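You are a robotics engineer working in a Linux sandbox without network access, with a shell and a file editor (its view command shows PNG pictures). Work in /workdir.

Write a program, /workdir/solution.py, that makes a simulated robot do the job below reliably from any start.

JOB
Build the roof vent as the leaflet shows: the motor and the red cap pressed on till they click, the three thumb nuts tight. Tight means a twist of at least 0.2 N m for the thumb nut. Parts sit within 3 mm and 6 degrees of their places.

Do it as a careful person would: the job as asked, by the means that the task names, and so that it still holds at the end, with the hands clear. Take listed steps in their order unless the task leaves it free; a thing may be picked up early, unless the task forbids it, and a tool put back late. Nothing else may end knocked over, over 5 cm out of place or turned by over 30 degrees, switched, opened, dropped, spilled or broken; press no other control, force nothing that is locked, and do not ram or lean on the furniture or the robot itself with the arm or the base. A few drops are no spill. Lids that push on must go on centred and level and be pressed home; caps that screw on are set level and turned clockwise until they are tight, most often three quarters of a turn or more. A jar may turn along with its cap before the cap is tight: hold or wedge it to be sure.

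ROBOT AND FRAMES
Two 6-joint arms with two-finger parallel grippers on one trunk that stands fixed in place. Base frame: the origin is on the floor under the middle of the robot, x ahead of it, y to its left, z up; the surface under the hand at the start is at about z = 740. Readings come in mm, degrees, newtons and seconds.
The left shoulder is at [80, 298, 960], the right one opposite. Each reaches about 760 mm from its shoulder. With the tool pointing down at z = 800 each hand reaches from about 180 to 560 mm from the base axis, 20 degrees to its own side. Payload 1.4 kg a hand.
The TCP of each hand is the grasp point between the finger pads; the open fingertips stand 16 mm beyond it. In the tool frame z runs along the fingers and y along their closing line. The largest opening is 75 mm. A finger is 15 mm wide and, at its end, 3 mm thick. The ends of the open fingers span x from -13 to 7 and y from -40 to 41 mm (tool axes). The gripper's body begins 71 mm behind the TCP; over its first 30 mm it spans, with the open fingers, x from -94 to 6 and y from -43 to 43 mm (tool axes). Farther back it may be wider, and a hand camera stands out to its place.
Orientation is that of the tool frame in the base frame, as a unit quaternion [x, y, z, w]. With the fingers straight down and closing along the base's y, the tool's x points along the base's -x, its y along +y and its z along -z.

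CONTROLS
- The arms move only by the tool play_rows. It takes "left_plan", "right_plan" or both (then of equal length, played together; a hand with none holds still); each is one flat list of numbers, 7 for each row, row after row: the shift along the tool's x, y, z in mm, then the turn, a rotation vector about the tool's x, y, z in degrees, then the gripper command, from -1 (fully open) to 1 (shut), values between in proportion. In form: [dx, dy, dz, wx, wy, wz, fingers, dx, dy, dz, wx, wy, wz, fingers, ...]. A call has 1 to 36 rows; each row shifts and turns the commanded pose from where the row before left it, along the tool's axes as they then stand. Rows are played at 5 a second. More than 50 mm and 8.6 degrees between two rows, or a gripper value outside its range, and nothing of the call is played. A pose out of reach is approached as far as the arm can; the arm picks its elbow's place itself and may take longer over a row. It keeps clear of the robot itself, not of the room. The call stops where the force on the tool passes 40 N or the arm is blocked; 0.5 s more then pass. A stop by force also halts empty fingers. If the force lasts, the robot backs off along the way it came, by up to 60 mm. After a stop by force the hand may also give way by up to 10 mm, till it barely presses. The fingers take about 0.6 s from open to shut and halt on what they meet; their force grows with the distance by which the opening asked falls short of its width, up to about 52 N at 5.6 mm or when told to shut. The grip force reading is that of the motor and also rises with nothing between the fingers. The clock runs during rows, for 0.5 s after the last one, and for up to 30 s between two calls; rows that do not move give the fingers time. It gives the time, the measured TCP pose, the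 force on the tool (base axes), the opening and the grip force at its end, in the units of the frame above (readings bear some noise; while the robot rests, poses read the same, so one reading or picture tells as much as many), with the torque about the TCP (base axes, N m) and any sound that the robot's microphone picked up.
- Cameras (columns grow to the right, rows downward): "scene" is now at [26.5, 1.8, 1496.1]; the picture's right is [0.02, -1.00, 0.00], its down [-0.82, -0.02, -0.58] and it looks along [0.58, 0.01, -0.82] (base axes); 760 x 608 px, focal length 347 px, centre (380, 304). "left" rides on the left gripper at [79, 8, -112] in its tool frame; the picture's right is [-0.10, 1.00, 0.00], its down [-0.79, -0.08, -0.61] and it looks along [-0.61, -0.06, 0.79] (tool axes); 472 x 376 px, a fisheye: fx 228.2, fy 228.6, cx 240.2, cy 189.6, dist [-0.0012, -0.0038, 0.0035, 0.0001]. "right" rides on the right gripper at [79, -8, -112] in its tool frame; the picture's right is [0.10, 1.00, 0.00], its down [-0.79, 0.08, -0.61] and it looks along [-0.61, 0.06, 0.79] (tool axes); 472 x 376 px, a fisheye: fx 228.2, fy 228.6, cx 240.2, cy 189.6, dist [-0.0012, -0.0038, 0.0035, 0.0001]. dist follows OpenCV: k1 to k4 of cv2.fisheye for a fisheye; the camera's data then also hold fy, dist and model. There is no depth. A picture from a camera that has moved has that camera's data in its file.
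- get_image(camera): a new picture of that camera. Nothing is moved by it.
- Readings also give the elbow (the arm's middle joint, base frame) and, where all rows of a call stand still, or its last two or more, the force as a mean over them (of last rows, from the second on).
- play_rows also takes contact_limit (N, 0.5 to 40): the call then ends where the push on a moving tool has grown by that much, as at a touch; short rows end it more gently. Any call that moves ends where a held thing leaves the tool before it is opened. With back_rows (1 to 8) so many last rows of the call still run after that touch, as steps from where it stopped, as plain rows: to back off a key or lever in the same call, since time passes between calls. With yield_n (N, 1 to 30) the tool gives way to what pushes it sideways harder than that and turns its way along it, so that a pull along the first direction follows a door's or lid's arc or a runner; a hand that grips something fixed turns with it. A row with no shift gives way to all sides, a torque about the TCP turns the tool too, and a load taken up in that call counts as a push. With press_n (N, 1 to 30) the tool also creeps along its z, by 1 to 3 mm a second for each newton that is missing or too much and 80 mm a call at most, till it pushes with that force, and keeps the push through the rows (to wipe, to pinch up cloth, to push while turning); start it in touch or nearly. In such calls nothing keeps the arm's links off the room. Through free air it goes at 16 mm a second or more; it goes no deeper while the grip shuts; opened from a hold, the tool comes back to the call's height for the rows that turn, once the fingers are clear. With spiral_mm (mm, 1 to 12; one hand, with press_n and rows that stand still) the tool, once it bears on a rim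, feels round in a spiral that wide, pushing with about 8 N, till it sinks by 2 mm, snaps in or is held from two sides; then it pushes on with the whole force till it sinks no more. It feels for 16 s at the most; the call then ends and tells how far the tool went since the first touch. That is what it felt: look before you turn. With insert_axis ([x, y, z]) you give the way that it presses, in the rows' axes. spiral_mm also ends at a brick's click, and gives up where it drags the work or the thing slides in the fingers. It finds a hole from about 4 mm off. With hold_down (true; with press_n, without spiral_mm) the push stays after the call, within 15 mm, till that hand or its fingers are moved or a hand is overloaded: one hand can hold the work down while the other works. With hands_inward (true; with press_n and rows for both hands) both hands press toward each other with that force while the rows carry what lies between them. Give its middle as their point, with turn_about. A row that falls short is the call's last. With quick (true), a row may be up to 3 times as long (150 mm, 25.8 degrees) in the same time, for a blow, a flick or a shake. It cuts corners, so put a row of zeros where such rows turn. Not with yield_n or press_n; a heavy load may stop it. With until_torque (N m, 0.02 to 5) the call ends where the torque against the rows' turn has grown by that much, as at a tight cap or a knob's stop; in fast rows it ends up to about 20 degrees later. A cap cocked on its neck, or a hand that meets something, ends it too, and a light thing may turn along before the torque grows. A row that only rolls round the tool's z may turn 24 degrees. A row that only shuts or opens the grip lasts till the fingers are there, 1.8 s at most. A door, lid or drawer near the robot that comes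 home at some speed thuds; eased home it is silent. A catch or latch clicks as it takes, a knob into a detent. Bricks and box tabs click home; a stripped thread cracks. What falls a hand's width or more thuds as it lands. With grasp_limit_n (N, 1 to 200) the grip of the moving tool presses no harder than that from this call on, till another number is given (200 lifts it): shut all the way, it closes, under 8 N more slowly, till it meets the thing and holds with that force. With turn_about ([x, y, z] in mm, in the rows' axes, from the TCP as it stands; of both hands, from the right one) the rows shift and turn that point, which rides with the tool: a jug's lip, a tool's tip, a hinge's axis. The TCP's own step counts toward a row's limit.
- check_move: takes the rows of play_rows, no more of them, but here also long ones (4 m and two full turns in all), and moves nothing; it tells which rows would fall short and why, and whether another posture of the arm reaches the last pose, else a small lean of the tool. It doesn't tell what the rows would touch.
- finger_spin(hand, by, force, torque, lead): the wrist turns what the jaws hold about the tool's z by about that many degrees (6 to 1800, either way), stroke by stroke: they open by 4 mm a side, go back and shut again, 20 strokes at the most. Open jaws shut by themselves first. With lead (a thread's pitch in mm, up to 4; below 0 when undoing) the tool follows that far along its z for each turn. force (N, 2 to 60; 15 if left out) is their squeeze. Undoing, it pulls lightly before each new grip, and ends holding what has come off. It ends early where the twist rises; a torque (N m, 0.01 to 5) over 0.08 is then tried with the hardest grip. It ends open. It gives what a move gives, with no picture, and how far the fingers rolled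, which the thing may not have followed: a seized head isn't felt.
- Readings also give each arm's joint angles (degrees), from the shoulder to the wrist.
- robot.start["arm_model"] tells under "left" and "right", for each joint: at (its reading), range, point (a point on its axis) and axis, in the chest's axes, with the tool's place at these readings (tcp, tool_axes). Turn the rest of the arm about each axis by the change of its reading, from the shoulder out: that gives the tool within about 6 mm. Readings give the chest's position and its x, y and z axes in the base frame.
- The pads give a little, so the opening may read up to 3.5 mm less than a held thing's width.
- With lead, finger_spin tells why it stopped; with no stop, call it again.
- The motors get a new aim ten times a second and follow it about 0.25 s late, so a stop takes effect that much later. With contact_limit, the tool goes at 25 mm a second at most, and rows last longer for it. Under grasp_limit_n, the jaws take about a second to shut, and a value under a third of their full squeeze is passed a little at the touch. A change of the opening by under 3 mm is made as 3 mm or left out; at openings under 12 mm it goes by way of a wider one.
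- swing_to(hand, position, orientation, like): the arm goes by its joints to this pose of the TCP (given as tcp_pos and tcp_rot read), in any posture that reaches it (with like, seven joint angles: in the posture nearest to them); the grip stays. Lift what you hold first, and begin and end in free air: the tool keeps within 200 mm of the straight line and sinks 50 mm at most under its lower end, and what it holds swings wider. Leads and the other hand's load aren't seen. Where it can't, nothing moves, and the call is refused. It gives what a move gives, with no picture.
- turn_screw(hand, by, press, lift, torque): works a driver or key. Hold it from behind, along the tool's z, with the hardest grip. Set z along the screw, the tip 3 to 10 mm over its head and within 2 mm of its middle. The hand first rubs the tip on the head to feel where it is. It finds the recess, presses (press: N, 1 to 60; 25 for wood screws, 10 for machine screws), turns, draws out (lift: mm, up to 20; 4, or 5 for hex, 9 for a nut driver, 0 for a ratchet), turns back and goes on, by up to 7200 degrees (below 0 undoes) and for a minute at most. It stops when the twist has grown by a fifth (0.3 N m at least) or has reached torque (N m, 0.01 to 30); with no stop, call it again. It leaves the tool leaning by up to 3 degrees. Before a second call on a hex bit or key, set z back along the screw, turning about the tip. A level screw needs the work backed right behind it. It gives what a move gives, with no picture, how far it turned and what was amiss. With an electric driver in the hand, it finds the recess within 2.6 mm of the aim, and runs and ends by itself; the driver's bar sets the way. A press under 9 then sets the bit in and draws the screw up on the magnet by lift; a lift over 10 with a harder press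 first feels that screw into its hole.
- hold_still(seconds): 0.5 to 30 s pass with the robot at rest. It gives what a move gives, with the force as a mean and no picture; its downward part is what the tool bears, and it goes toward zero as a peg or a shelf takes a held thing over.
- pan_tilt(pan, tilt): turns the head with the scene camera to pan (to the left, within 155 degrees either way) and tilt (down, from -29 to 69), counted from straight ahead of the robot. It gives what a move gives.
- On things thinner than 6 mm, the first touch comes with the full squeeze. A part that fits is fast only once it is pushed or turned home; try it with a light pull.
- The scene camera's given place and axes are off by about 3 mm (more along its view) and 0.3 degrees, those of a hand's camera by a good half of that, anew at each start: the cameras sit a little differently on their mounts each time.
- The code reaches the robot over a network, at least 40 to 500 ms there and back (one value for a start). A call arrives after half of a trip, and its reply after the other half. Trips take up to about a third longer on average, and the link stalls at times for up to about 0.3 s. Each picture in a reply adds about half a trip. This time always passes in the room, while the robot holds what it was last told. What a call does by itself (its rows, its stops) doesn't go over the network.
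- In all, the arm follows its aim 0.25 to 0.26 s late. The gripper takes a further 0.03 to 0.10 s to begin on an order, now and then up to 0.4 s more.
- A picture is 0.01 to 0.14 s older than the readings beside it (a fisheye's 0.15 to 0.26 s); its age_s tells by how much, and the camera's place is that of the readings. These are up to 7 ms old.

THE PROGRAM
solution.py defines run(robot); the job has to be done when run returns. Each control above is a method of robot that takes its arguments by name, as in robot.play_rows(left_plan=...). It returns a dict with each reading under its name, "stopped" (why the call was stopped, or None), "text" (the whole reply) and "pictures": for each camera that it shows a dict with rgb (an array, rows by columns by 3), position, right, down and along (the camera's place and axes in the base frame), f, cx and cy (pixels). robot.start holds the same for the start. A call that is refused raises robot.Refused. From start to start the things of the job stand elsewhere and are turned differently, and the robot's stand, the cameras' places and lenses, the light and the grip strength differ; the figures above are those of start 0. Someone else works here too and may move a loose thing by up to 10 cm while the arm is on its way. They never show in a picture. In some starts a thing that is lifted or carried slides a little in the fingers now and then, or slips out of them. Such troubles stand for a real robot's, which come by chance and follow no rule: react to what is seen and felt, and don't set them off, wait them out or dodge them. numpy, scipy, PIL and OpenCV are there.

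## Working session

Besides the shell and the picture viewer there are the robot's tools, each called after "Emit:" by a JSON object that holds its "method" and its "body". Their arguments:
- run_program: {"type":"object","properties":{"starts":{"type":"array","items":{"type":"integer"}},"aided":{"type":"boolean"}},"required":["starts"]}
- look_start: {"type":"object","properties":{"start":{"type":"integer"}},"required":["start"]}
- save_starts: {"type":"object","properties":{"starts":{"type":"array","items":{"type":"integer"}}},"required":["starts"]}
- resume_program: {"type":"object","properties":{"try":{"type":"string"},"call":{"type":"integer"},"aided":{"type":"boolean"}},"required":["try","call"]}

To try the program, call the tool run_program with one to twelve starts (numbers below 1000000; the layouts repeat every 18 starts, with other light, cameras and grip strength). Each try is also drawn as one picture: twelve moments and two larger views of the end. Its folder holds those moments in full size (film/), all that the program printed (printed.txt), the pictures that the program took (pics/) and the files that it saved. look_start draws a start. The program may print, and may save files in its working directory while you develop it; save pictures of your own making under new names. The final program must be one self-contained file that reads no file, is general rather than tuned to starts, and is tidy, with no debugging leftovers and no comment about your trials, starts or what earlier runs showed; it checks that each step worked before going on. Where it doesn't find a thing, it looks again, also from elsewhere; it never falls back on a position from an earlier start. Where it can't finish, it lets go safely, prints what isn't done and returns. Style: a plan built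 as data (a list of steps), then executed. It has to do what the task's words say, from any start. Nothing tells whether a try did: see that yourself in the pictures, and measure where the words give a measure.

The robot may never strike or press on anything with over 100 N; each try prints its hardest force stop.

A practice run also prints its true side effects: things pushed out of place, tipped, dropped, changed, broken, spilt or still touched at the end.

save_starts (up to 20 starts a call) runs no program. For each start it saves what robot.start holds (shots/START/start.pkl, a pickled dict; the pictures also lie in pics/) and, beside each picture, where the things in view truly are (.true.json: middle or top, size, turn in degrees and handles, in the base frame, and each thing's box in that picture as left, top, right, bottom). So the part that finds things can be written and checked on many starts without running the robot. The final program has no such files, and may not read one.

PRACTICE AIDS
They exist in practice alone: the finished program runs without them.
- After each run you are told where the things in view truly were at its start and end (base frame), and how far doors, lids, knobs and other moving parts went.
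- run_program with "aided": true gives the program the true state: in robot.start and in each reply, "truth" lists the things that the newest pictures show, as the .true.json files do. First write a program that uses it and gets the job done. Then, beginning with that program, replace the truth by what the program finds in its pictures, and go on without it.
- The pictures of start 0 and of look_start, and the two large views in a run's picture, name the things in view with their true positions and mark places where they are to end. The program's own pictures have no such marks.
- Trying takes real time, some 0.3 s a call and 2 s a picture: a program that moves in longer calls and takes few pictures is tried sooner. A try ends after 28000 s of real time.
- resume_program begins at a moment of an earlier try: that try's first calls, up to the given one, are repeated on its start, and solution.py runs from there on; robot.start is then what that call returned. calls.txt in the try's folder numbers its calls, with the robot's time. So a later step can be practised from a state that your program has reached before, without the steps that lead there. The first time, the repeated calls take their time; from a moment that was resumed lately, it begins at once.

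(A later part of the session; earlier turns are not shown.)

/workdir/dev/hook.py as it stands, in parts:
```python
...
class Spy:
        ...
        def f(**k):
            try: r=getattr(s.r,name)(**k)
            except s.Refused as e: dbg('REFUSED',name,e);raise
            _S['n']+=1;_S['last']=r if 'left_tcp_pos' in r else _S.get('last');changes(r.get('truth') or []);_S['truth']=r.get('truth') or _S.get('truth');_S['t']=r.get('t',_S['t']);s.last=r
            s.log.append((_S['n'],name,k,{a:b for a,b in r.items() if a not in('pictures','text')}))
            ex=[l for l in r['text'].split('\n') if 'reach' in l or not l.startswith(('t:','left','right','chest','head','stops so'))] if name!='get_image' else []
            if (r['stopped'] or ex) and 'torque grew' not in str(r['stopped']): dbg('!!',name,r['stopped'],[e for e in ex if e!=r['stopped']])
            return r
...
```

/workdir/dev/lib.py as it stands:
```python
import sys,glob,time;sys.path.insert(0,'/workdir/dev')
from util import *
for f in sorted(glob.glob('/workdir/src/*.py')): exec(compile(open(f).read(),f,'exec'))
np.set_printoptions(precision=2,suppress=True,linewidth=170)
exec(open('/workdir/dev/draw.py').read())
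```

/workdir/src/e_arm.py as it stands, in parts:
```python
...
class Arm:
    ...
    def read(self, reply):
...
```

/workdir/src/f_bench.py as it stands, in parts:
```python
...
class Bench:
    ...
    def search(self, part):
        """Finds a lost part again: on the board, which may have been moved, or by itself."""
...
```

```bash
cd /workdir; cat src/d_vision.py; cat dev/hook.py dev/mk.sh dev/full.py dev/sub.py
```

```text
# ---------------------------------------------------------------- pictures

class Camera(Node):
    """A node whose axes are a camera's right, down and along."""
    white = np.ones(3, np.float32)      # its colour cast


class View:
    """A picture, taken by a camera."""

    def __init__(self, data, node):
        self.node, self.image, self.maps = node, np.asarray(data['rgb'], np.float32), {}
        self.f = np.array([data['f'], data.get('fy', data['f'])])
        self.centre = np.array([data['cx'], data['cy']]) - .5
        self.dist = np.array(data['dist']) if data.get('model') == 'fisheye' else None
        self.image = self.image * (190 / np.percentile(self.image, 90))

    def balance(self, X):
        """Learns the camera's colour cast from points that are mostly white."""
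        colour = np.median(sample(self.image, self.pixels(X)[None])[0], axis=0)
        self.node.white, self.maps = colour / colour.mean(), {}

    def pixels(self, X):
        Y = self.node.local(X)
        if self.dist is None:
            return Y[..., :2] / np.maximum(Y[..., 2:], 1) * self.f + self.centre
        r = norm(Y[..., :2], axis=-1, keepdims=True) + 1e-9
        angle = np.arctan2(r, Y[..., 2:])
        return Y[..., :2] / r * angle * np.polyval([*self.dist[::-1], 1], angle ** 2) * self.f + self.centre

    def shows(self, uv):
        inside = ((uv > 4) & (uv < np.array(self.image.shape[1::-1]) - 5)).all(-1)
        return inside if self.dist is None else inside & (norm(uv - self.centre, axis=-1) < 240)

    def normals(self, X, tangents):
        uv = self.pixels(X)
        t = unit(self.pixels(X + .1 * tangents) - uv)
        return uv, np.stack([-t[..., 1], t[..., 0]], -1)

    def samples(self, body, scene, spacing=3.0):
        """The body's edge samples that nothing in the scene hides."""
        eye = self.node.pose()[0]
        samples = body.shape.edges(body.local(eye), spacing / self.f[0])
        X = body.world(body.shape.points(samples)[0])
        held = body.parent is not None and body.parent.kind is None
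        seen = self.shows(self.pixels(X)) & ~(held & (samples[:, 4] == GROUND))
        for other in scene:
            if seen.any():
                own = samples[seen, 4] if other is body else np.full(seen.sum(), -1)
                grow = 1.5 if other.kind is None and other is not body else -.4
                seen[seen] = ~other.shape.hides(other.local(X[seen]), other.local(eye), own, grow)
        return samples[seen]

    def paint(self, tint, blur):
        """A map of how like a paint the picture is, from 0 to 1."""
        if (tint, blur) not in self.maps:
            r, g, b = np.moveaxis(cv2.GaussianBlur(self.image, (0, 0), .6) / self.node.white + 8, 2, 0)
            features = np.log(r / g), np.log(g / b), np.log((r + g + b) / 3)
            within = [np.minimum(x - low, high - x) / soft for x, (low, high), soft in zip(features, PAINTS[tint], (.06, .08, .25))]
            self.maps[tint, blur] = cv2.GaussianBlur((.5 + np.min(within, 0)).clip(0, 1), (0, 0), .7 * blur)
        return self.maps[tint, blur]

    def slopes(self, blur):
        """Maps of how the blurred picture's colours change from column to column, and from row to row."""
        if blur not in self.maps:
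            soft = cv2.GaussianBlur(self.image, (0, 0), blur)
            self.maps[blur] = [270 * blur * slope / (soft.sum(2, keepdims=True) + 60) for slope in np.gradient(soft, axis=(1, 0))]
        return self.maps[blur]

    def edge_offsets(self, uv, normals, tints, reach):
        """How far along its normal each sample's edge lies, and how strong it is (0: none found)."""
        s = np.arange(-np.ceil(reach) - 1.5, np.ceil(reach) + 1.6, .5)
        lines, along = uv[:, None] + normals[:, None] * s[:, None], normals[:, None, ::-1] * [1, -1]
        strip = sum(sample(self.image, lines + k * along, cv2.INTER_CUBIC) for k in (-1, 0, 1)) / 3
        slope, s = (strip[:, :-4] - strip[:, 4:]) / 2, s[3:-3]
        g, fitting = np.zeros(slope.shape[:2]), np.ones((len(uv), len(s)))
        for tint in np.unique(tints):
            pick = tints == tint
            g[pick] = contrast(slope[pick], tint)
            if tint in PAINTS:
                fitting[pick] = sample(self.paint(tint, .5), lines[pick, :-6]) > .3
        before, here, after = g[:, :-2], g[:, 1:-1], g[:, 2:]
        score = np.where((here >= before) & (here > after), here, 0) * fitting * np.exp(-.7 * (s / reach) ** 2)
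        at = np.arange(len(uv)), score.argmax(1)
        bend = np.minimum(before[at] - 2 * here[at] + after[at], -1e-6)
        return s[at[1]] + .25 * (before[at] - after[at]) / bend, np.where(score[at] > 2, here[at], 0)

    def edge_scores(self, X, tangents, tints, blur):
        """How well the picture bears out each of many guesses (first axis) of a set of edges: -1 to 1."""
        uv, normals = self.normals(X, tangents)
        slope = -sum(sample(slopes, uv) * normals[..., k, None] for k, slopes in enumerate(self.slopes(blur)))
        score = np.zeros(uv.shape[:2])
        for tint in np.unique(tints):
            pick = tints == tint
            edge = np.tanh((contrast(slope[:, pick], tint) - 4 * (tint == ANY)) / 14)
            if tint in PAINTS:
                inside, outside = (sample(self.paint(tint, blur), uv[:, pick] + k * blur * normals[:, pick]) for k in (-1.2, 1.2))
                edge = .5 * inside * edge + .7 * (inside - outside)
            score[:, pick] = edge
        return (score * self.shows(uv)).mean(1)


def contrast(slope, tint):
    return slope @ CONTRASTS[tint] if tint in CONTRASTS else np.sqrt((slope ** 2).mean(-1))


def sample(image, uv, how=cv2.INTER_LINEAR):
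    uv = uv.astype(np.float32)
    return cv2.remap(image, uv[..., 0], uv[..., 1], how, borderMode=cv2.BORDER_REPLICATE)


def gather(view, bodies, scene, spacing):
    """Places, tangents and tints of the bodies' visible edge samples, in the base frame."""
    found = []
    for body in bodies:
        samples = view.samples(body, scene, spacing)
        X, tangents = body.shape.points(samples)
        found.append((body.world(X), tangents @ body.pose()[1].T, samples[:, 3].astype(int)))
    return [np.concatenate(column) for column in zip(*found)]


def sweep(view, bodies, scene, pivot, guesses, blur, spacing=6.0):
    """Scores guesses (shift, rotation vector about pivot) of where the bodies are, all moved as one."""
    X, tangents, tints = gather(view, bodies, scene, spacing)
    if len(X) < 6:
        return np.zeros(len(guesses))
    scores = []
    for part in np.array_split(guesses, 1 + len(guesses) * len(X) // 150000):
        turns = Rotation.from_rotvec(part[:, 3:], degrees=True).as_matrix().transpose(0, 2, 1)
        scores.append(view.edge_scores((X - pivot) @ turns + pivot + part[:, None, :3], tangents @ turns, tints, blur))
    return np.concatenate(scores)


def grid(*ranges):
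    """All combinations of values, each range given as (half width, step), or 0."""
    return np.array(list(itertools.product(*[np.arange(-(r[0] // r[1]), r[0] // r[1] + 1) * r[1] if r else [0.0]
                                             for r in ranges])), float)


def axes_of(picture):
    """The camera's right, down and along, as the columns of a true rotation."""
    u, _, v = np.linalg.svd(np.array([picture['right'], picture['down'], picture['along']], float).T)
    return u @ v


class Fit:
    """Moves the free nodes till the bodies' edges lie on the edges in the views.

    free maps each node to the spread expected of its shift and turn, in its parent's axes:
    six standard deviations (0: fixed) or a matrix whose columns are the ways it may be off.
    Afterwards, share[body] tells what part of the body's visible edge was borne out, merit
    rates the whole fit, and spread[node] is the covariance of the node's shift and turn.
    """

    def __init__(self, views, bodies, scene, free, reaches=(4, 2.5, 1.5, 1.5), origins=None):
        self.ways = {node: np.diag(s)[:, np.array(s) > 0] if np.ndim(s) == 1 else s for node, s in free.items()}
        self.origins = {node: (node.p, node.R) for node in free} | (origins or {})
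        x = np.concatenate([np.linalg.lstsq(ways, np.r_[node.p - self.origins[node][0], rotvec(node.R @ self.origins[node][1].T)],
                                            rcond=None)[0] for node, ways in self.ways.items()])
        for reach in reaches:
            self.matches = [m for view in views for body in bodies if (m := self.match(view, body, scene, reach))]
            x = self.solve(x, max(.35, reach / 4))
        self.poses = {node: (node.p, node.R) for node in free}
        self.tally(bodies)

    @staticmethod
    def match(view, body, scene, reach):
        samples = view.samples(body, scene)
        if not len(samples):
            return None
        X, tangents = body.shape.points(samples)
        uv, normals = view.normals(body.world(X), tangents @ body.pose()[1].T)
        offsets, strength = view.edge_offsets(uv, normals, samples[:, 3].astype(int), reach)
        return view, body, X, uv + normals * offsets[:, None], normals, strength / (strength + 4), samples

    def place(self, x):
        for node, ways in self.ways.items():
            change, x = ways @ x[:ways.shape[1]], x[ways.shape[1]:]
            node.p, node.R = self.origins[node][0] + change[:3], rot(change[3:]) @ self.origins[node][1]

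    def misses(self, x=None):
        if x is not None:
            self.place(x)
        return [((view.pixels(body.world(X)) - uv) * normals).sum(1) for view, body, X, uv, normals, *_ in self.matches]

    def solve(self, x, scale):
        """One robust step. Each body may look a little fatter or thinner in each view, as blur makes it."""
        self.covariance = np.eye(len(x))
        if self.matches:
            r = np.concatenate(self.misses(x))
            J = np.stack([np.concatenate(self.misses(x + 1e-3 * e)) - r for e in np.eye(len(x))], 1) / 1e-3
            J = np.hstack([J, .3 * np.repeat(np.eye(len(self.matches)), [len(m[2]) for m in self.matches], 0)])
            trust = np.concatenate([m[5] for m in self.matches]) / 3
            y = start = np.r_[x, np.zeros(len(self.matches))]
            for _ in range(6):
                miss = r + J @ (y - start)
                w = trust / (scale ** 2 + miss ** 2)
                covariance = np.linalg.inv(J.T @ (J * w[:, None]) + np.eye(len(y)))
                y = y - covariance @ (J.T @ (w * miss) + y)
            x, self.covariance = y[:len(x)], covariance[:len(x), :len(x)]
        self.place(x)
        return x

    def tally(self, bodies):
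        hits, self.merit = {body: [] for body in bodies}, 0
        for (view, body, X, _, _, strength, _), miss in zip(self.matches, self.misses()):
            scale = view.f[0] / norm(view.node.local(body.world(X)), axis=1)
            hit = (abs(miss) < (.6 * scale).clip(.8, 1.2)) & (strength > 0)
            hits[body].extend(hit)
            self.merit += min(len(hit), 40) * (hit.mean() - .35)
        self.count = {body: len(h) for body, h in hits.items()}
        self.share = {body: np.sum(h) / max(len(h), 6) for body, h in hits.items()}
        covariance, self.spread = self.covariance, {}
        for node, ways in self.ways.items():
            n = ways.shape[1]
            self.spread[node], covariance = ways @ covariance[:n, :n] @ ways.T, covariance[n:, n:]


import pickle,time,os,traceback
np.set_printoptions(precision=2,suppress=True,linewidth=170)
_dbg=open('debug.txt','w');_S={'n':0,'m':0,'t':0,'B':None}
def dbg(*a): print(f"[{_S['n']}]",*a,file=_dbg,flush=True)
class Spy:
    def __init__(s,r): s.r=r;s.start=r.start;s.Refused=r.Refused;s.log=[];changes(r.start.get('truth') or [])
    def __getattr__(s,name):
        def f(**k):
            try: r=getattr(s.r,name)(**k)
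            except s.Refused as e: dbg('REFUSED',name,e);raise
            _S['n']+=1;_S['last']=r if 'left_tcp_pos' in r else _S.get('last');changes(r.get('truth') or []);_S['truth']=r.get('truth') or _S.get('truth');_S['t']=r.get('t',_S['t']);s.last=r
            s.log.append((_S['n'],name,k,{a:b for a,b in r.items() if a not in('pictures','text')}))
            ex=[l for l in r['text'].split('\n') if 'reach' in l or not l.startswith(('t:','left','right','chest','head','stops so'))] if name!='get_image' else []
            if (r['stopped'] or ex) and 'torque grew' not in str(r['stopped']): dbg('!!',name,r['stopped'],[e for e in ex if e!=r['stopped']])
            return r
        return f
def nodes_of(B): return B.scene()+[a.camera for a in B.arms]+[B.head]
def state(B):
    N=nodes_of(B);ix=lambda n:None if n is None else N.index(n)
    return dict(n=_S['n'],nodes=[(n.p,n.R,ix(n.parent)) for n in N],arms=[{k:(ix(v) if k=='held' else v) for k,v in a.__dict__.items() if k not in('robot','pair','chain','hand','fingers','camera')} for a in B.arms],
      extra={k:v for k,v in B.__dict__.items() if isinstance(v,(int,float,str,np.ndarray,set))},whites=[c.white for c in N[-3:]],goal=B.goal and B.goal.__dict__,source=B.source and (B.source[0],ix(B.source[1]),*B.source[2:]))
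def setstate(B,S):
    N=nodes_of(B)
    for n,(p,R,k) in zip(N,S['nodes']): n.p,n.R,n.parent=p,R,None if k is None else N[k]
    for a,d in zip(B.arms,S['arms']):
        a.__dict__.update(d);a.held=None if d['held'] is None else N[d['held']]
    for c,w in zip(N[-3:],S.get('whites',())): c.white=w
    B.__dict__.update(S['extra']);B.goal=S.get('goal') and Grip(**S['goal']);so=S.get('source');B.source=so and (so[0],None if so[1] is None else N[so[1]],*so[2:])
def snap(B,name,**more):
    pickle.dump({**state(B),'more':more},open(f'snap_{name}.pkl','wb'));dbg('SNAP',name,'t',_S['t'])
def restore(cls,robot,run,name):
    S=pickle.load(open(f'/workdir/runs/{run}/snap_{name}.pkl','rb'))
    real=robot.start;robot.start=pickle.load(open('/workdir/shots/0/start.pkl','rb'));B=cls(robot);robot.start=real
    setstate(B,S);_S['n']=S['n'];_S['B']=B;return B,S['more']
def nm(B,n): return next((k for k,v in B.parts.items() if v is n),n.kind.name if n.kind else '?')
def wrap_(cls,name):
    def d(f):
        o=getattr(cls,name);setattr(cls,name,lambda s,*a,**k:f(o,s,*a,**k))
    return d
@wrap_(Bench,'measure')
def _(o,B,views,free,*a,**k):
    b4=[(x.hand.p.copy(),x.hand.R) for x in B.arms];f4={n:(n.p.copy(),n.R) for n in (free or {})};st=state(B)
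    f=o(B,views,free,*a,**k);_S['m']+=1
    dbg(f"M{_S['m']}",*[f"{x.name[0]}{(x.hand.p-p).round(1)}{rotvec(x.hand.R@R.T).round(1)}" for x,(p,R) in zip(B.arms,b4) if any(v.node is x.camera for v in views)],
        *[f"{nm(B,n)}{(n.p-p).round(1)}{rotvec(n.R@R.T).round(1)} {f.share.get(n,0):.2f}/{f.count.get(n,0)}" for n,(p,R) in f4.items()],f'vent {f.share[B.vent]:.2f}/{f.count[B.vent]}',f'g{len(a[0])}' if a else '')
    cv2.imwrite(f"m{_S['m']:03d}.jpg",np.hstack([overlay(v,B.things(),B.scene())[200:,110:830] for v in views])[...,::-1],[1,88])
    N=nodes_of(B);pickle.dump(dict(before=st,after=state(B),views=[(N.index(v.node),v.image.clip(0,255).astype(np.uint8),v.f,v.centre,v.dist) for v in views],free={N.index(n):s for n,s in (free or {}).items()}),open(f"m{_S['m']:03d}.pkl",'wb'))
    return f
def F(A): return np.round(_S['last'].get(A.name+'_contact_force',[0])).astype(int)
@wrap_(Arm,'move')
def _(o,A,w,*a,**k):
    q0=A.q;r=o(A,w,*a,**k);dbg('  move',A.name[0],'to',A.pose(w[-1])[0].round(0),'err',(A.hand.p-A.pose(w[-1])[0]).round(1),'eq',(A.q-w[-1]).round(1),'F',F(A),'gap',A.gap);return r
@wrap_(Arm,'pulse')
def _(o,A,c,*a,**k):
    q0=A.q;r=o(A,c,*a,**k);dbg('  pulse',c.round(2),(A.q-q0).round(2));return r
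@wrap_(Arm,'trim')
def _(o,A,p,R,at=None,*a,**k):
    l=A.hand.local(A.hand.p if at is None else at);n=_S['n'];r=o(A,p,R,at,*a,**k)
    if _S['n']>n: dbg('  trim',r,_S['n']-n,(A.hand.world(l)-p-R@l).round(1),rotvec(A.hand.R@R.T).round(1))
    return r
@wrap_(Arm,'jaws')
def _(o,A,*a,**k):
    r=o(A,*a,**k);dbg('jaws',a,'gap',A.gap,'grip',_S['last'][A.name+'_grip_force'],'F',F(A));return r
@wrap_(Arm,'play')
def _(o,A,*a,**k):
    r=o(A,*a,**k)
    if 'until_torque' in k: L=_S['last'];dbg('STROKE',r and r[:20],'gap',A.gap,'grip',L[A.name+'_grip_force'],'T',L[A.name+'_torque'][2],'F',F(A),'z',round(A.hand.p[2]-740,1),'nut',round(_S['B'].parts[_S['step'].part].p[2],1),tru(_S['B'],_S['step']),'t',_S['t'])
    return r
for nme in ('dip','wiggle','push'):
    @wrap_(Arm,nme)
    def _(o,A,*a,nme=nme,**k):
        r=o(A,*a,**k);show(_S['B'],A,nme+str(np.round(a,1)));return r
for nme in ('align','lower','slide','thread','present'):
    @wrap_(Fitter,nme)
    def _(o,B,A,*a,nme=nme,**k):
        r=o(B,A,*a,**k);show(B,A,nme);return r
@wrap_(Fitter,'sight')
def _(o,B,A,**k):
    m=A.held;g=m.p.copy(),m.R;r=o(B,A,**k)
    if norm(m.p-g[0])>3.5: dbg('SLID',(m.p-g[0]).round(1),rotvec(m.R@g[1].T).round(1))
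    show(B,A,'sight');return r
@wrap_(Fitter,'inspect')
def _(o,B,st):
    r=o(B,st);dbg('INSPECT',st.part,r,np.round(B.offset(st),1),'seat',st.seat,tru(B,st));return r
for nme in ('choose_grips','choose_stroke'):
    @wrap_(Fitter,nme)
    def _(o,B,A,*a,nme=nme,**k):
        r=o(B,A,*a,**k);dbg(nme[7:],A.name[0],round(r[0]),[(round(g.az),g.lean,g.side) for g in r[1:] if g]);return r
@wrap_(Bench,'find_holes')
def _(o,B,v,m):
    y=heading(m.pose()[1][:,0]);r=o(B,v,m);dbg('  holes',r,round(wrap(heading(m.pose()[1][:,0])-y),1));return r
@wrap_(Bench,'locate')
def _(o,B,v,t,c):
    _S['B']=B;s=o(B,v,t,c);dbg('SURVEY',f'{nm(B,t)} {t.p.round()} {round(heading(t.R[:,0]))} {s:.2f}');return s
@wrap_(Fitter,'carry_out')
def _(o,B,st):
    _S['B']=B;_S['step']=st;dbg('STEP',st.part);snap(B,st.part.replace(' ',''));return o(B,st)
@wrap_(Fitter,'recover')
def _(o,B,st,*a):
    dbg('RECOVER',st.part,repr(a[0]),[f.name for f in traceback.extract_tb(a[0].__traceback__) if f.name not in('_','<lambda>')]);snap(B,f"rec{_S['n']}",trouble=(type(a[0]).__name__,str(a[0])),step=st.part);return o(B,st,*a)
def guarded(f):
    def run(robot):
        R=Spy(robot);t=time.time()
        try: f(R)
        except Exception: dbg(traceback.format_exc());print(traceback.format_exc()[-400:])
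        dbg('END robot t',_S['t'],'real',round(time.time()-t),'cpu',round(time.process_time()));pickle.dump(R.log,open('calls.pkl','wb'))
    return run
def tru(B,st):
    name=st.part.split()[0];c=B.parts[st.part].pose()[0]
    T=sorted([t for t in _S.get('truth') or [] if name in t['name']],key=lambda t:norm(t['centre'][:2]-c[:2]))
    return 'TRUE '+' '.join(f"{np.array(t['centre'])-[0,0,740]} y{t['yaw']:.0f} t{t['tilt']} f{t['foot_top_z'][0]-740:.0f}" for t in T[:1])
def show(B,A,t):
    m=A.held
    if m is not None: dbg(t,'foot',(B.vent.local(m.pose()[0])-_S['step'].axis).round(1),'ax',m.pose()[1][:2,2],'F',F(A),'gap',A.gap,tru(B,_S['step']) if t=='sight' else '')
_seen={}
def changes(T):
    for name in {t['name'] for t in T}:
        for t in [t for t in T if t['name']==name]:
            old=_seen.setdefault(name,[]);c=np.array(t['centre'])
            if not any(norm(c-o)<4 for o in old):
                old.append(c);B=_S['B']
                if B and not any(a.held is not None and norm(a.hand.p-c)<90 for a in B.arms) and not (abs(c[:2]-B.vent.p[:2]).max()<95): dbg('SEEN',name,c,'yaw',t['yaw'],'tilt',t['tilt'])
#!/bin/bash
cd /workdir; cat src/*.py dev/draw.py dev/hook.py $1 > solution.py; python -c "exec(open('/workdir/solution.py').read())" && rm -f debug.txt
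run=guarded(run)
def sub(path,pairs):
    s=open(path).read()
    for a,b in pairs:
        assert s.count(a)==1,(path,a,s.count(a))
        s=s.replace(a,b)
    open(path,'w').write(s)
def cut(path,a,b,new):
    s=open(path).read();assert s.count(a)==1,(a,s.count(a));i=s.index(a);j=s.index(b,i+1) if b else len(s)
    open(path,'w').write(s[:i]+new+s[j:])
```

```bash
cd /workdir; cat dev/nu.py dev/lg.sh dev/dry.py; ls runs | tail -15; python dev/nu.py 028 6 | head -60
```

```text
import sys,re,glob
for run in sorted(glob.glob(f'/workdir/runs/{sys.argv[1]}_*')):
    for part in open(run+'/debug.txt').read().split(' STEP ')[9:]:
        S=[l for l in part.split('\n') if 'STROKE' in l];o=[]
        for l in S[-int(sys.argv[2]):]:
            m=re.search(r'STROKE (\S+).* T (\S+) F.* nut (\S+) TRUE.* y(\S+) t\S+ f(\S+)',l);o.append(f"y{m[4]}{'!' if m[1]!='None' else ''}({m[2]})" if m else '?')
        print(run[-3:],part[:5],len(S),*o,'est',m[3] if S else '')
#!/bin/bash
r=${1:-$(ls /workdir/runs | tail -1)}; grep -vE "${2:-^\[[0-9]+\]   }" /workdir/runs/$r/debug.txt | sed -E "s/; the commanded pose is now the measured one//g; s/ +/ /g; s/\[ /[/g; s/ \]/]/g; s/\. / /g; s/\.\]/]/g"
exec(open('/workdir/dev/lib.py').read())
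import json,collections,os
class Fake:
    class Refused(Exception): pass
    def __init__(s,k):
        s.start=pickle.load(open(f'/workdir/shots/{k}/start.pkl','rb'));s.r={a:b for a,b in s.start.items() if a!='pictures'};s.rows=0;s.calls=0;s.worst={}
    def play_rows(s,**k):
        A=next(a for a in B.arms if a.name+'_plan' in k);rows=np.reshape(k[A.name+'_plan'],(-1,7));s.rows+=len(rows);s.calls+=1
        p,R=np.array(s.r[A.name+'_tcp_pos']),Rotation.from_quat(s.r[A.name+'_tcp_rot']).as_matrix()
        who=[]
        for r in rows:
            p=p+R@r[:3];R=R@rot(r[3:6]);gap=37.5*(1-r[6])
        q=A.chain.ik(p,R)
        if q is None: print('NO IK',cur.part,who);q=A.q
        if 'wiggle' in who or 'pulse' in who or 'chase' in who or 'until_torque' in k: pass
        w=B.parts[cur.part].kind.width if cur else 0
        s.r.update({A.name+'_tcp_pos':p,A.name+'_tcp_rot':Rotation.from_matrix(R).as_quat(),A.name+'_joint angles':np.insert(q,2,0),A.name+'_finger_gap':max(gap,w),'stopped':None,'text':'','heard':'snap'})
        if 'until_torque' in k:
            n=B.parts[cur.part];n.p=n.p-2*UP*(n.p[2]>111)
            if n.p[2]<=111: s.r['stopped']='torque'
        return s.r
    def swing_to(s,**k): return s.r
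import inspect
class FF: share=count=collections.defaultdict(lambda:1)
Bench.measure=lambda *a,**k:FF;Arm.picture=lambda s:None;Bench.spot=lambda *a:None;Fitter.sight=lambda *a,**k:FF
Arm.trim=lambda s,p,R,*a,**k:s.play([s.solve(p,R)])
Arm.wiggle=lambda s,*a:s.play([s.solve(s.hand.p-(1 if s.held.kind is NUT else 5)*UP,s.hand.R)])
def insp(s,step): m=s.parts[step.part];m.p=np.array([*step.axis[:2],step.seat+6*(m.kind is NUT)]);return True
Fitter.inspect=insp;Fitter.thread=lambda s,a,st:a.play([a.solve(*s.choose_stroke(a,st)[2].pose(NUT,a.held.pose()[0]))]);oc=Arm.chase;Arm.chase=lambda s,qs,press=0:list(qs)
om=Arm.move
def mv(A,w,step=40,opening=None,touch=False):
    who=[];f=sys._getframe(1)
    while f: who.append(f.f_code.co_name);f=f.f_back
    key=(cur.part if cur else 'cal',[w for w in who if w not in('go','travel','lift')][0]);W=robot.worst
    for q in A.course(w,12):
        p,R=A.pose(q);c=B.clearance(p,R,opening or A.gap,[B.parts[cur.part]] if cur else []);d=B.apart((p,R),B.other(A).hand.pose())
        if c<2.5: W[key]=round(float(min(c,W.get(key,99))),1)
        if q[2]<38: W[key+('elbow',)]=round(min(q[2],W.get(key+('elbow',),99)))
        if d<55: W[key+('hand',)]=round(min(d,W.get(key+('hand',),99)))
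    om(A,w,step,opening,touch)
Arm.move=mv
for K in (MOTOR,DOME): K.weight=0
og=Fitter.choose_grips
def cg(s,a,st): r=og(s,a,st);G[st.part]=a.name[0]+'%d/%d>%d(%d)'%(r[1].lean,r[1].az,r[2].az,r[0]) if r[1] else '-';return r
Fitter.choose_grips=cg
os_=Fitter.choose_stroke
def cs(s,a,st): r=os_(s,a,st);G['s'+st.part]=a.name[0]+'%d[%d,%d](%d)'%(r[1].lean,r[1].az,r[2].az,r[0]) if r[1] else '-';return r
Fitter.choose_stroke=cs
for k in map(int,sys.argv[1:]):
    robot=Fake(k);B=Fitter(robot);cur=None;G={};t=time.time()
    T={}
    for a,s in zip(B.arms,os.environ.get('SH','0,0').split(',')): a.terms[21]=float(s);a.terms[3]=float(s)/4.2;a.read(robot.r)
    for c in ('scene','left','right'):
        T|={t['name']:t for t in json.load(open(f'/workdir/shots/{k}/pics/000_{c}.true.json'))['things']}
    B.vent.p=np.array([580,97 if k==13 else 0,740.])
    for n,m in (('parts board',B.board),('fan wheel',B.parts['wheel']),('fly screen',B.parts['screen']),('vent dome',B.parts['dome'])):
        if n not in T: print('no truth',n);m.p=np.array([450,250,740.]);m.R=rot_z(-85);continue
        m.p=np.r_[T[n]['centre'][:2],740];m.R=rot_z(T[n]['yaw']+(90 if n=='vent dome' else 0))
    for a in B.arms: B.park(a)
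    for a in B.arms[::-1]:
        for az,lean,back,height in ((-30, 35, 70, 190), (-60, 50, 110, 165), (-5, 45, 60, 165)): B.travel(a,B.vent.p-back*flat(az*a.side)+height*UP,leaning(az*a.side,lean))
        if a is B.right: B.park(a)
    for cur in build_plan():
        try:
            B.install(cur)
            if cur.fastening=='thread': B.screw_down(cur)
        except Trouble as e:
            import traceback;print('  FAIL',k,cur.part,e,[f.name for f in traceback.extract_tb(e.__traceback__)])
            for a in B.arms: a.held=None
            m=B.parts[cur.part];m.parent=B.vent;m.R=EYE3;insp(B,cur)
    B.withdraw()
    print(k,'rows',robot.rows,*[' '.join(a)+f'={b};' for a,b in robot.worst.items()],*[f'{a[:2]}{a[-1]}:{b}' for a,b in G.items()] if len(sys.argv)<5 else '',flush=True)
027_start112
027_start117
027_start118
028_start124
028_start125
028_start126
028_start127
028_start128
028_start129
028_start130
028_start131
028_start132
028_start133
028_start134
028_start135
124 nut 0 42 y-132!(-0.21) y-142(0.24) y-154(0.65) y-155!(-0.05) y-155!(0.1) y-155!(0.13) est 110.3
124 nut 1 27 y-30(0.11) y-122(0.11) y-160(0.28) y-168(0.61) y-168!(-0.17) y-168!(0.11) est 108.9
124 nut 2 31 y-157(0.15) y177(0.66) y176(0.53) y175(0.51) y175!(-0.15) y175!(-0.24) est 109.3
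125 nut 0 47 y-116!(-0.01) y-116!(-0.19) y-117(0.26) y-117(0.35) y-117!(-0.44) y-118!(-0.17) est 110.3
125 nut 1 25 y-180(0.08) y86(0.09) y-8(0.05) y-104(0.13) y-120!(-0.3) y-121!(-0.23) est 109.4
125 nut 2 25 y91(0.06) y-6(0.09) y-100(0.09) y-144(0.32) y-144!(0.13) y-144!(0.09) est 109.5
126 nut 0 46 y-21(0.08) y-69(0.11) y-85!(0.05) y-103(0.07) y-104!(-0.02) y-105!(-0.06) est 110.3
126 nut 1 28 y-114(0.26) y-115(0.26) y-116(0.31) y-117(0.33) y-119!(-0.1) y-119!(-0.02) est 109.6
126 nut 2 54 y-161(0.05) y-162(0.06) y-162!(-0.04) y-162(0.02) y-162!(0.02) y-162!(-0.03) est 109.3
127 nut 0 0 est 
128 nut 0 39 y-12(0.09) y-72(0.1) y-103!(-0.2) y-128(0.64) y-128!(-0.02) y-129!(0.12) est 110.3
128 nut 1 25 y171!(-0.08) y76(0.11) y-21(0.05) y-117(0.26) y-128!(-0.23) y-134!(-0.29) est 109.3
128 nut 2 29 y-158(0.32) y-167!(0.09) y-167!(-0.2) y-168(0.36) y-168!(-0.19) y-169!(-0.02) est 109.5
129 nut 0 73 y-166(0.43) y-166(0.42) y-166!(-0.29) y-166(0.42) y-166!(-0.21) y-166!(-0.27) est 110.1
129 nut 1 25 y101(0.1) y3(0.04) y-92(0.11) y-127(0.17) y-128!(-0.19) y-129!(-0.24) est 109.0
129 nut 2 30 y-146(0.32) y-151(0.43) y-152(0.34) y-153(0.55) y-153!(-0.23) y-153!(-0.11) est 108.9
130 nut 0 37 y109(0.09) y48(0.07) y-12(0.09) y-71(0.12) y-100!(-0.3) y-106!(-0.31) est 110.3
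130 nut 1 27 y71(0.05) y-27(0.09) y-118(0.37) y-131(0.32) y-134!(-0.29) y-135!(-0.09) est 109.4
130 nut 2 26 y79(0.14) y-11(0.09) y-100(0.1) y-134!(-0.02) y-138!(-0.2) y-142!(-0.35) est 109.5
131 nut 0 61 y-111(0.51) y-111!(0.05) y-112(0.39) y-112!(-0.01) y-112!(-0.14) y-112!(-0.16) est 110.3
131 nut 1 24 y-127(0.05) y139(0.1) y42(0.09) y-56(0.1) y-93!(-0.17) y-93!(-0.12) est 108.9
131 nut 2 34 y-121(0.53) y-122(0.45) y-122!(-0.14) y-123(0.64) y-123!(-0.1) y-123!(-0.15) est 109.0
132 nut 0 54 y-135(0.25) y-135(0.03) y-136(0.19) y-136(0.16) y-138!(-0.1) y-138!(0.13) est 109.2
132 nut 1 26 y54!(-0.07) y-42(0.03) y-123(0.11) y-130(0.29) y-131!(-0.16) y-131!(0.09) est 109.1
132 nut 2 35 y-155(0.55) y-155(0.68) y-156!(-0.26) y-157(0.53) y-157!(-0.25) y-157!(-0.04) est 109.5
133 nut 0 70 y-173(0.1) y-173!(-0.19) y-173(0.07) y-173(0.04) y-173!(-0.19) y-173!(-0.22) est 110.3
133 nut 1 44 y-175(0.63) y-176(0.5) y-176(0.57) y-176!(-0.07) y-176!(-0.19) y-177!(0.13) est 108.9
133 nut 2 36 y-108(0.09) y-177(0.45) y-177!(-0.25) y-180(0.52) y-180!(-0.03) y179!(-0.17) est 109.3
134 nut 0 40 y-131(0.56) y-133(0.49) y-136(0.36) y-136(0.26) y-136!(-0.46) y-136!(-0.31) est 110.3
134 nut 1 24 y171(0.07) y75(0.06) y-22(0.02) y-118(0.08) y-150!(-0.18) y-151!(-0.35) est 109.4
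134 nut 2 24 y153(0.09) y56(0.1) y-41(0.09) y-135(0.08) y-154!(-0.34) y-156!(-0.27) est 109.3
135 nut 0 47 y-120(0.4) y-121!(0.06) y-121(0.36) y-122(0.42) y-122(0.3) y-123(0.36) est 108.6
```

```bash
cd /workdir; cat > /tmp/st.py <<'E'
import re,glob,numpy as np
out=[]
for run in sorted(glob.glob('/workdir/runs/02[458]_*')):
    for part in open(run+'/debug.txt').read().split(' STEP ')[9:]:
        S=[re.search(r'STROKE (\S+).* gap (\S+) grip (\S+) T (\S+) F.* nut (\S+) TRUE.* y(\S+) t\S+ f(\S+)',l) for l in part.split('\n') if 'STROKE' in l]
        S=[m for m in S if m]
        F=[m for m in S if int(m[7])>=112]
        if len(F)>5: out.append((np.median([float(m[4]) for m in F]),np.mean([m[1]!='None' for m in F]),np.mean([float(m[4])>=.2 for m in F]),np.percentile([float(m[2]) for m in F],10),np.median([float(m[2]) for m in F]),np.median([float(m[3]) for m in F]),min(float(m[2]) for m in S if m[1]=='None'),run[-3:],part[:5]))
A=np.array([o[:7] for o in out]);np.set_printoptions(precision=2,suppress=True)
print(len(A));print(np.percentile(A,[0,5,50,95,100],axis=0))
for o in sorted(out,key=lambda o:-o[1]-o[2])[:5]: print(np.array(o[:7]),*o[7:])
E
python /tmp/st.py; grep STROKE runs/028_start135/debug.txt | cut -c1-110 | sed -n '20,47p'
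```

```text
34
[[ 0.06  0.    0.   21.3  25.1  29.   19.4 ]
 [ 0.06  0.    0.   21.38 25.2  29.18 20.88]
 [ 0.08  0.    0.   25.3  25.57 38.75 25.2 ]
 [ 0.09  0.06  0.   25.6  25.73 48.56 25.54]
 [ 0.09  0.12  0.   25.6  25.8  50.1  25.6 ]]
[ 0.07  0.12  0.   25.2  25.8  45.6  25.2 ] 130 nut 1
[ 0.07  0.06  0.   25.35 25.7  35.5  25.2 ] 132 nut 1
[ 0.07  0.06  0.   25.2  25.5  37.15 25.2 ] 132 nut 2
[ 0.06  0.05  0.   21.3  25.6  46.6  21.3 ] 124 nut 2
[ 0.09  0.05  0.   25.3  25.5  49.6  25.3 ] 135 nut 0
[384] STROKE None gap 26.0 grip 49.6 T 0.06 F [-7  2  1] z 151.6 nut 111.3 TRUE [656.   0. 119.] y-62 t0 f112 
[387] STROKE None gap 25.3 grip 49.1 T 0.13 F [-6  1 -1] z 129.7 nut 111.2 TRUE [656.   0. 119.] y-132 t0 f112
[392] STROKE None gap 25.3 grip 44.6 T 0.11 F [-7  3  0] z 142.1 nut 111.0 TRUE [656.   0. 119.] y161 t0 f112 
[395] STROKE None gap 25.8 grip 50.0 T 0.06 F [-6  1 -1] z 129.4 nut 110.8 TRUE [656.   0. 119.] y94 t0 f111 t
[398] STROKE None gap 25.8 grip 49.5 T 0.1 F [-5  2  1] z 153.1 nut 110.6 TRUE [656.   0. 119.] y24 t0 f111 t 
[401] STROKE None gap 25.3 grip 44.3 T 0.08 F [-6  2  1] z 148.9 nut 110.4 TRUE [656.   0. 118.] y-47 t0 f111 
[406] STROKE None gap 25.3 grip 44.0 T 0.13 F [-2  0  2] z 141.3 nut 110.3 TRUE [656.   0. 118.] y-111 t0 f111
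[410] STROKE None gap 25.8 grip 50.3 T 0.04 F [-2 -1  1] z 126.1 nut 110.3 TRUE [656.   0. 118.] y-178 t0 f111
[413] STROKE None gap 25.8 grip 49.2 T 0.09 F [-4  2  1] z 151.9 nut 110.3 TRUE [656.   0. 118.] y112 t0 f110 
[419] STROKE None gap 25.3 grip 49.3 T 0.08 F [-6  2  1] z 147.0 nut 110.3 TRUE [656.   0. 118.] y43 t0 f110 t
[423] STROKE None gap 25.3 grip 49.1 T 0.09 F [-6  2  1] z 144.0 nut 110.3 TRUE [656.   0. 118.] y-22 t0 f110 
[427] STROKE None gap 25.8 grip 49.3 T 0.14 F [-7  2  0] z 126.4 nut 110.3 TRUE [656.   0. 117.] y-88 t0 f110 
[433] STROKE None gap 25.5 grip 48.1 T 0.21 F [-4  0  0] z 137.5 nut 110.3 TRUE [656.   0. 117.] y-113 t0 f110
[437] STROKE None gap 25.5 grip 48.3 T 0.19 F [-7  2  0] z 131.8 nut 110.3 TRUE [656.   0. 117.] y-114 t0 f110
[443] STROKE None gap 25.5 grip 48.9 T 0.24 F [-4 -1 -1] z 133.2 nut 110.3 TRUE [656.   0. 117.] y-115 t0 f110
[449] STROKE None gap 25.8 grip 49.2 T 0.28 F [-6  0  0] z 132.0 nut 110.3 TRUE [656.   0. 117.] y-117 t0 f110
[455] STROKE None gap 25.8 grip 50.0 T 0.31 F [-6  0  0] z 123.7 nut 110.3 TRUE [656.   0. 117.] y-117 t0 f110
[458] STROKE stopped in row 4 (le gap 25.8 grip 50.7 T -0.28 F [-5  6 -1] z 130.1 nut 110.3 TRUE [656.   0. 11
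[464] STROKE None gap 25.8 grip 50.2 T 0.38 F [-6  2  0] z 135.4 nut 110.3 TRUE [656.   0. 117.] y-118 t0 f110
[467] STROKE None gap 25.8 grip 50.1 T 0.31 F [-6  2  0] z 125.9 nut 110.3 TRUE [656.   0. 117.] y-119 t0 f110
[471] STROKE None gap 25.8 grip 50.9 T 0.37 F [-7  2  0] z 135.5 nut 110.3 TRUE [656.   0. 117.] y-119 t0 f110
[476] STROKE None gap 25.8 grip 51.3 T 0.36 F [-7  3  1] z 140.8 nut 110.3 TRUE [656.   0. 117.] y-120 t0 f110
[479] STROKE None gap 25.8 grip 51.0 T 0.4 F [-7  1  1] z 145.9 nut 110.3 TRUE [656.   0. 117.] y-120 t0 f110 
[482] STROKE stopped in row 11 (l gap 20.0 grip 0.2 T 0.06 F [ 1 -1  1] z 138.6 nut 110.3 TRUE [656.   0. 117.
[486] STROKE None gap 25.8 grip 50.9 T 0.36 F [-5  1  2] z 135.0 nut 110.3 TRUE [656.   0. 117.] y-121 t0 f110
[490] STROKE None gap 25.8 grip 50.7 T 0.42 F [-7  1  0] z 134.2 nut 110.3 TRUE [656.   0. 117.] y-122 t0 f110
[493] STROKE None gap 25.8 grip 50.5 T 0.3 F [-4  0  1] z 128.1 nut 110.3 TRUE [656.   0. 117.] y-122 t0 f110 
[506] STROKE None gap 25.8 grip 50.2 T 0.36 F [-6 -6  0] z 124.6 nut 108.6 TRUE [656.   0. 117.] y-123 t0 f110
```

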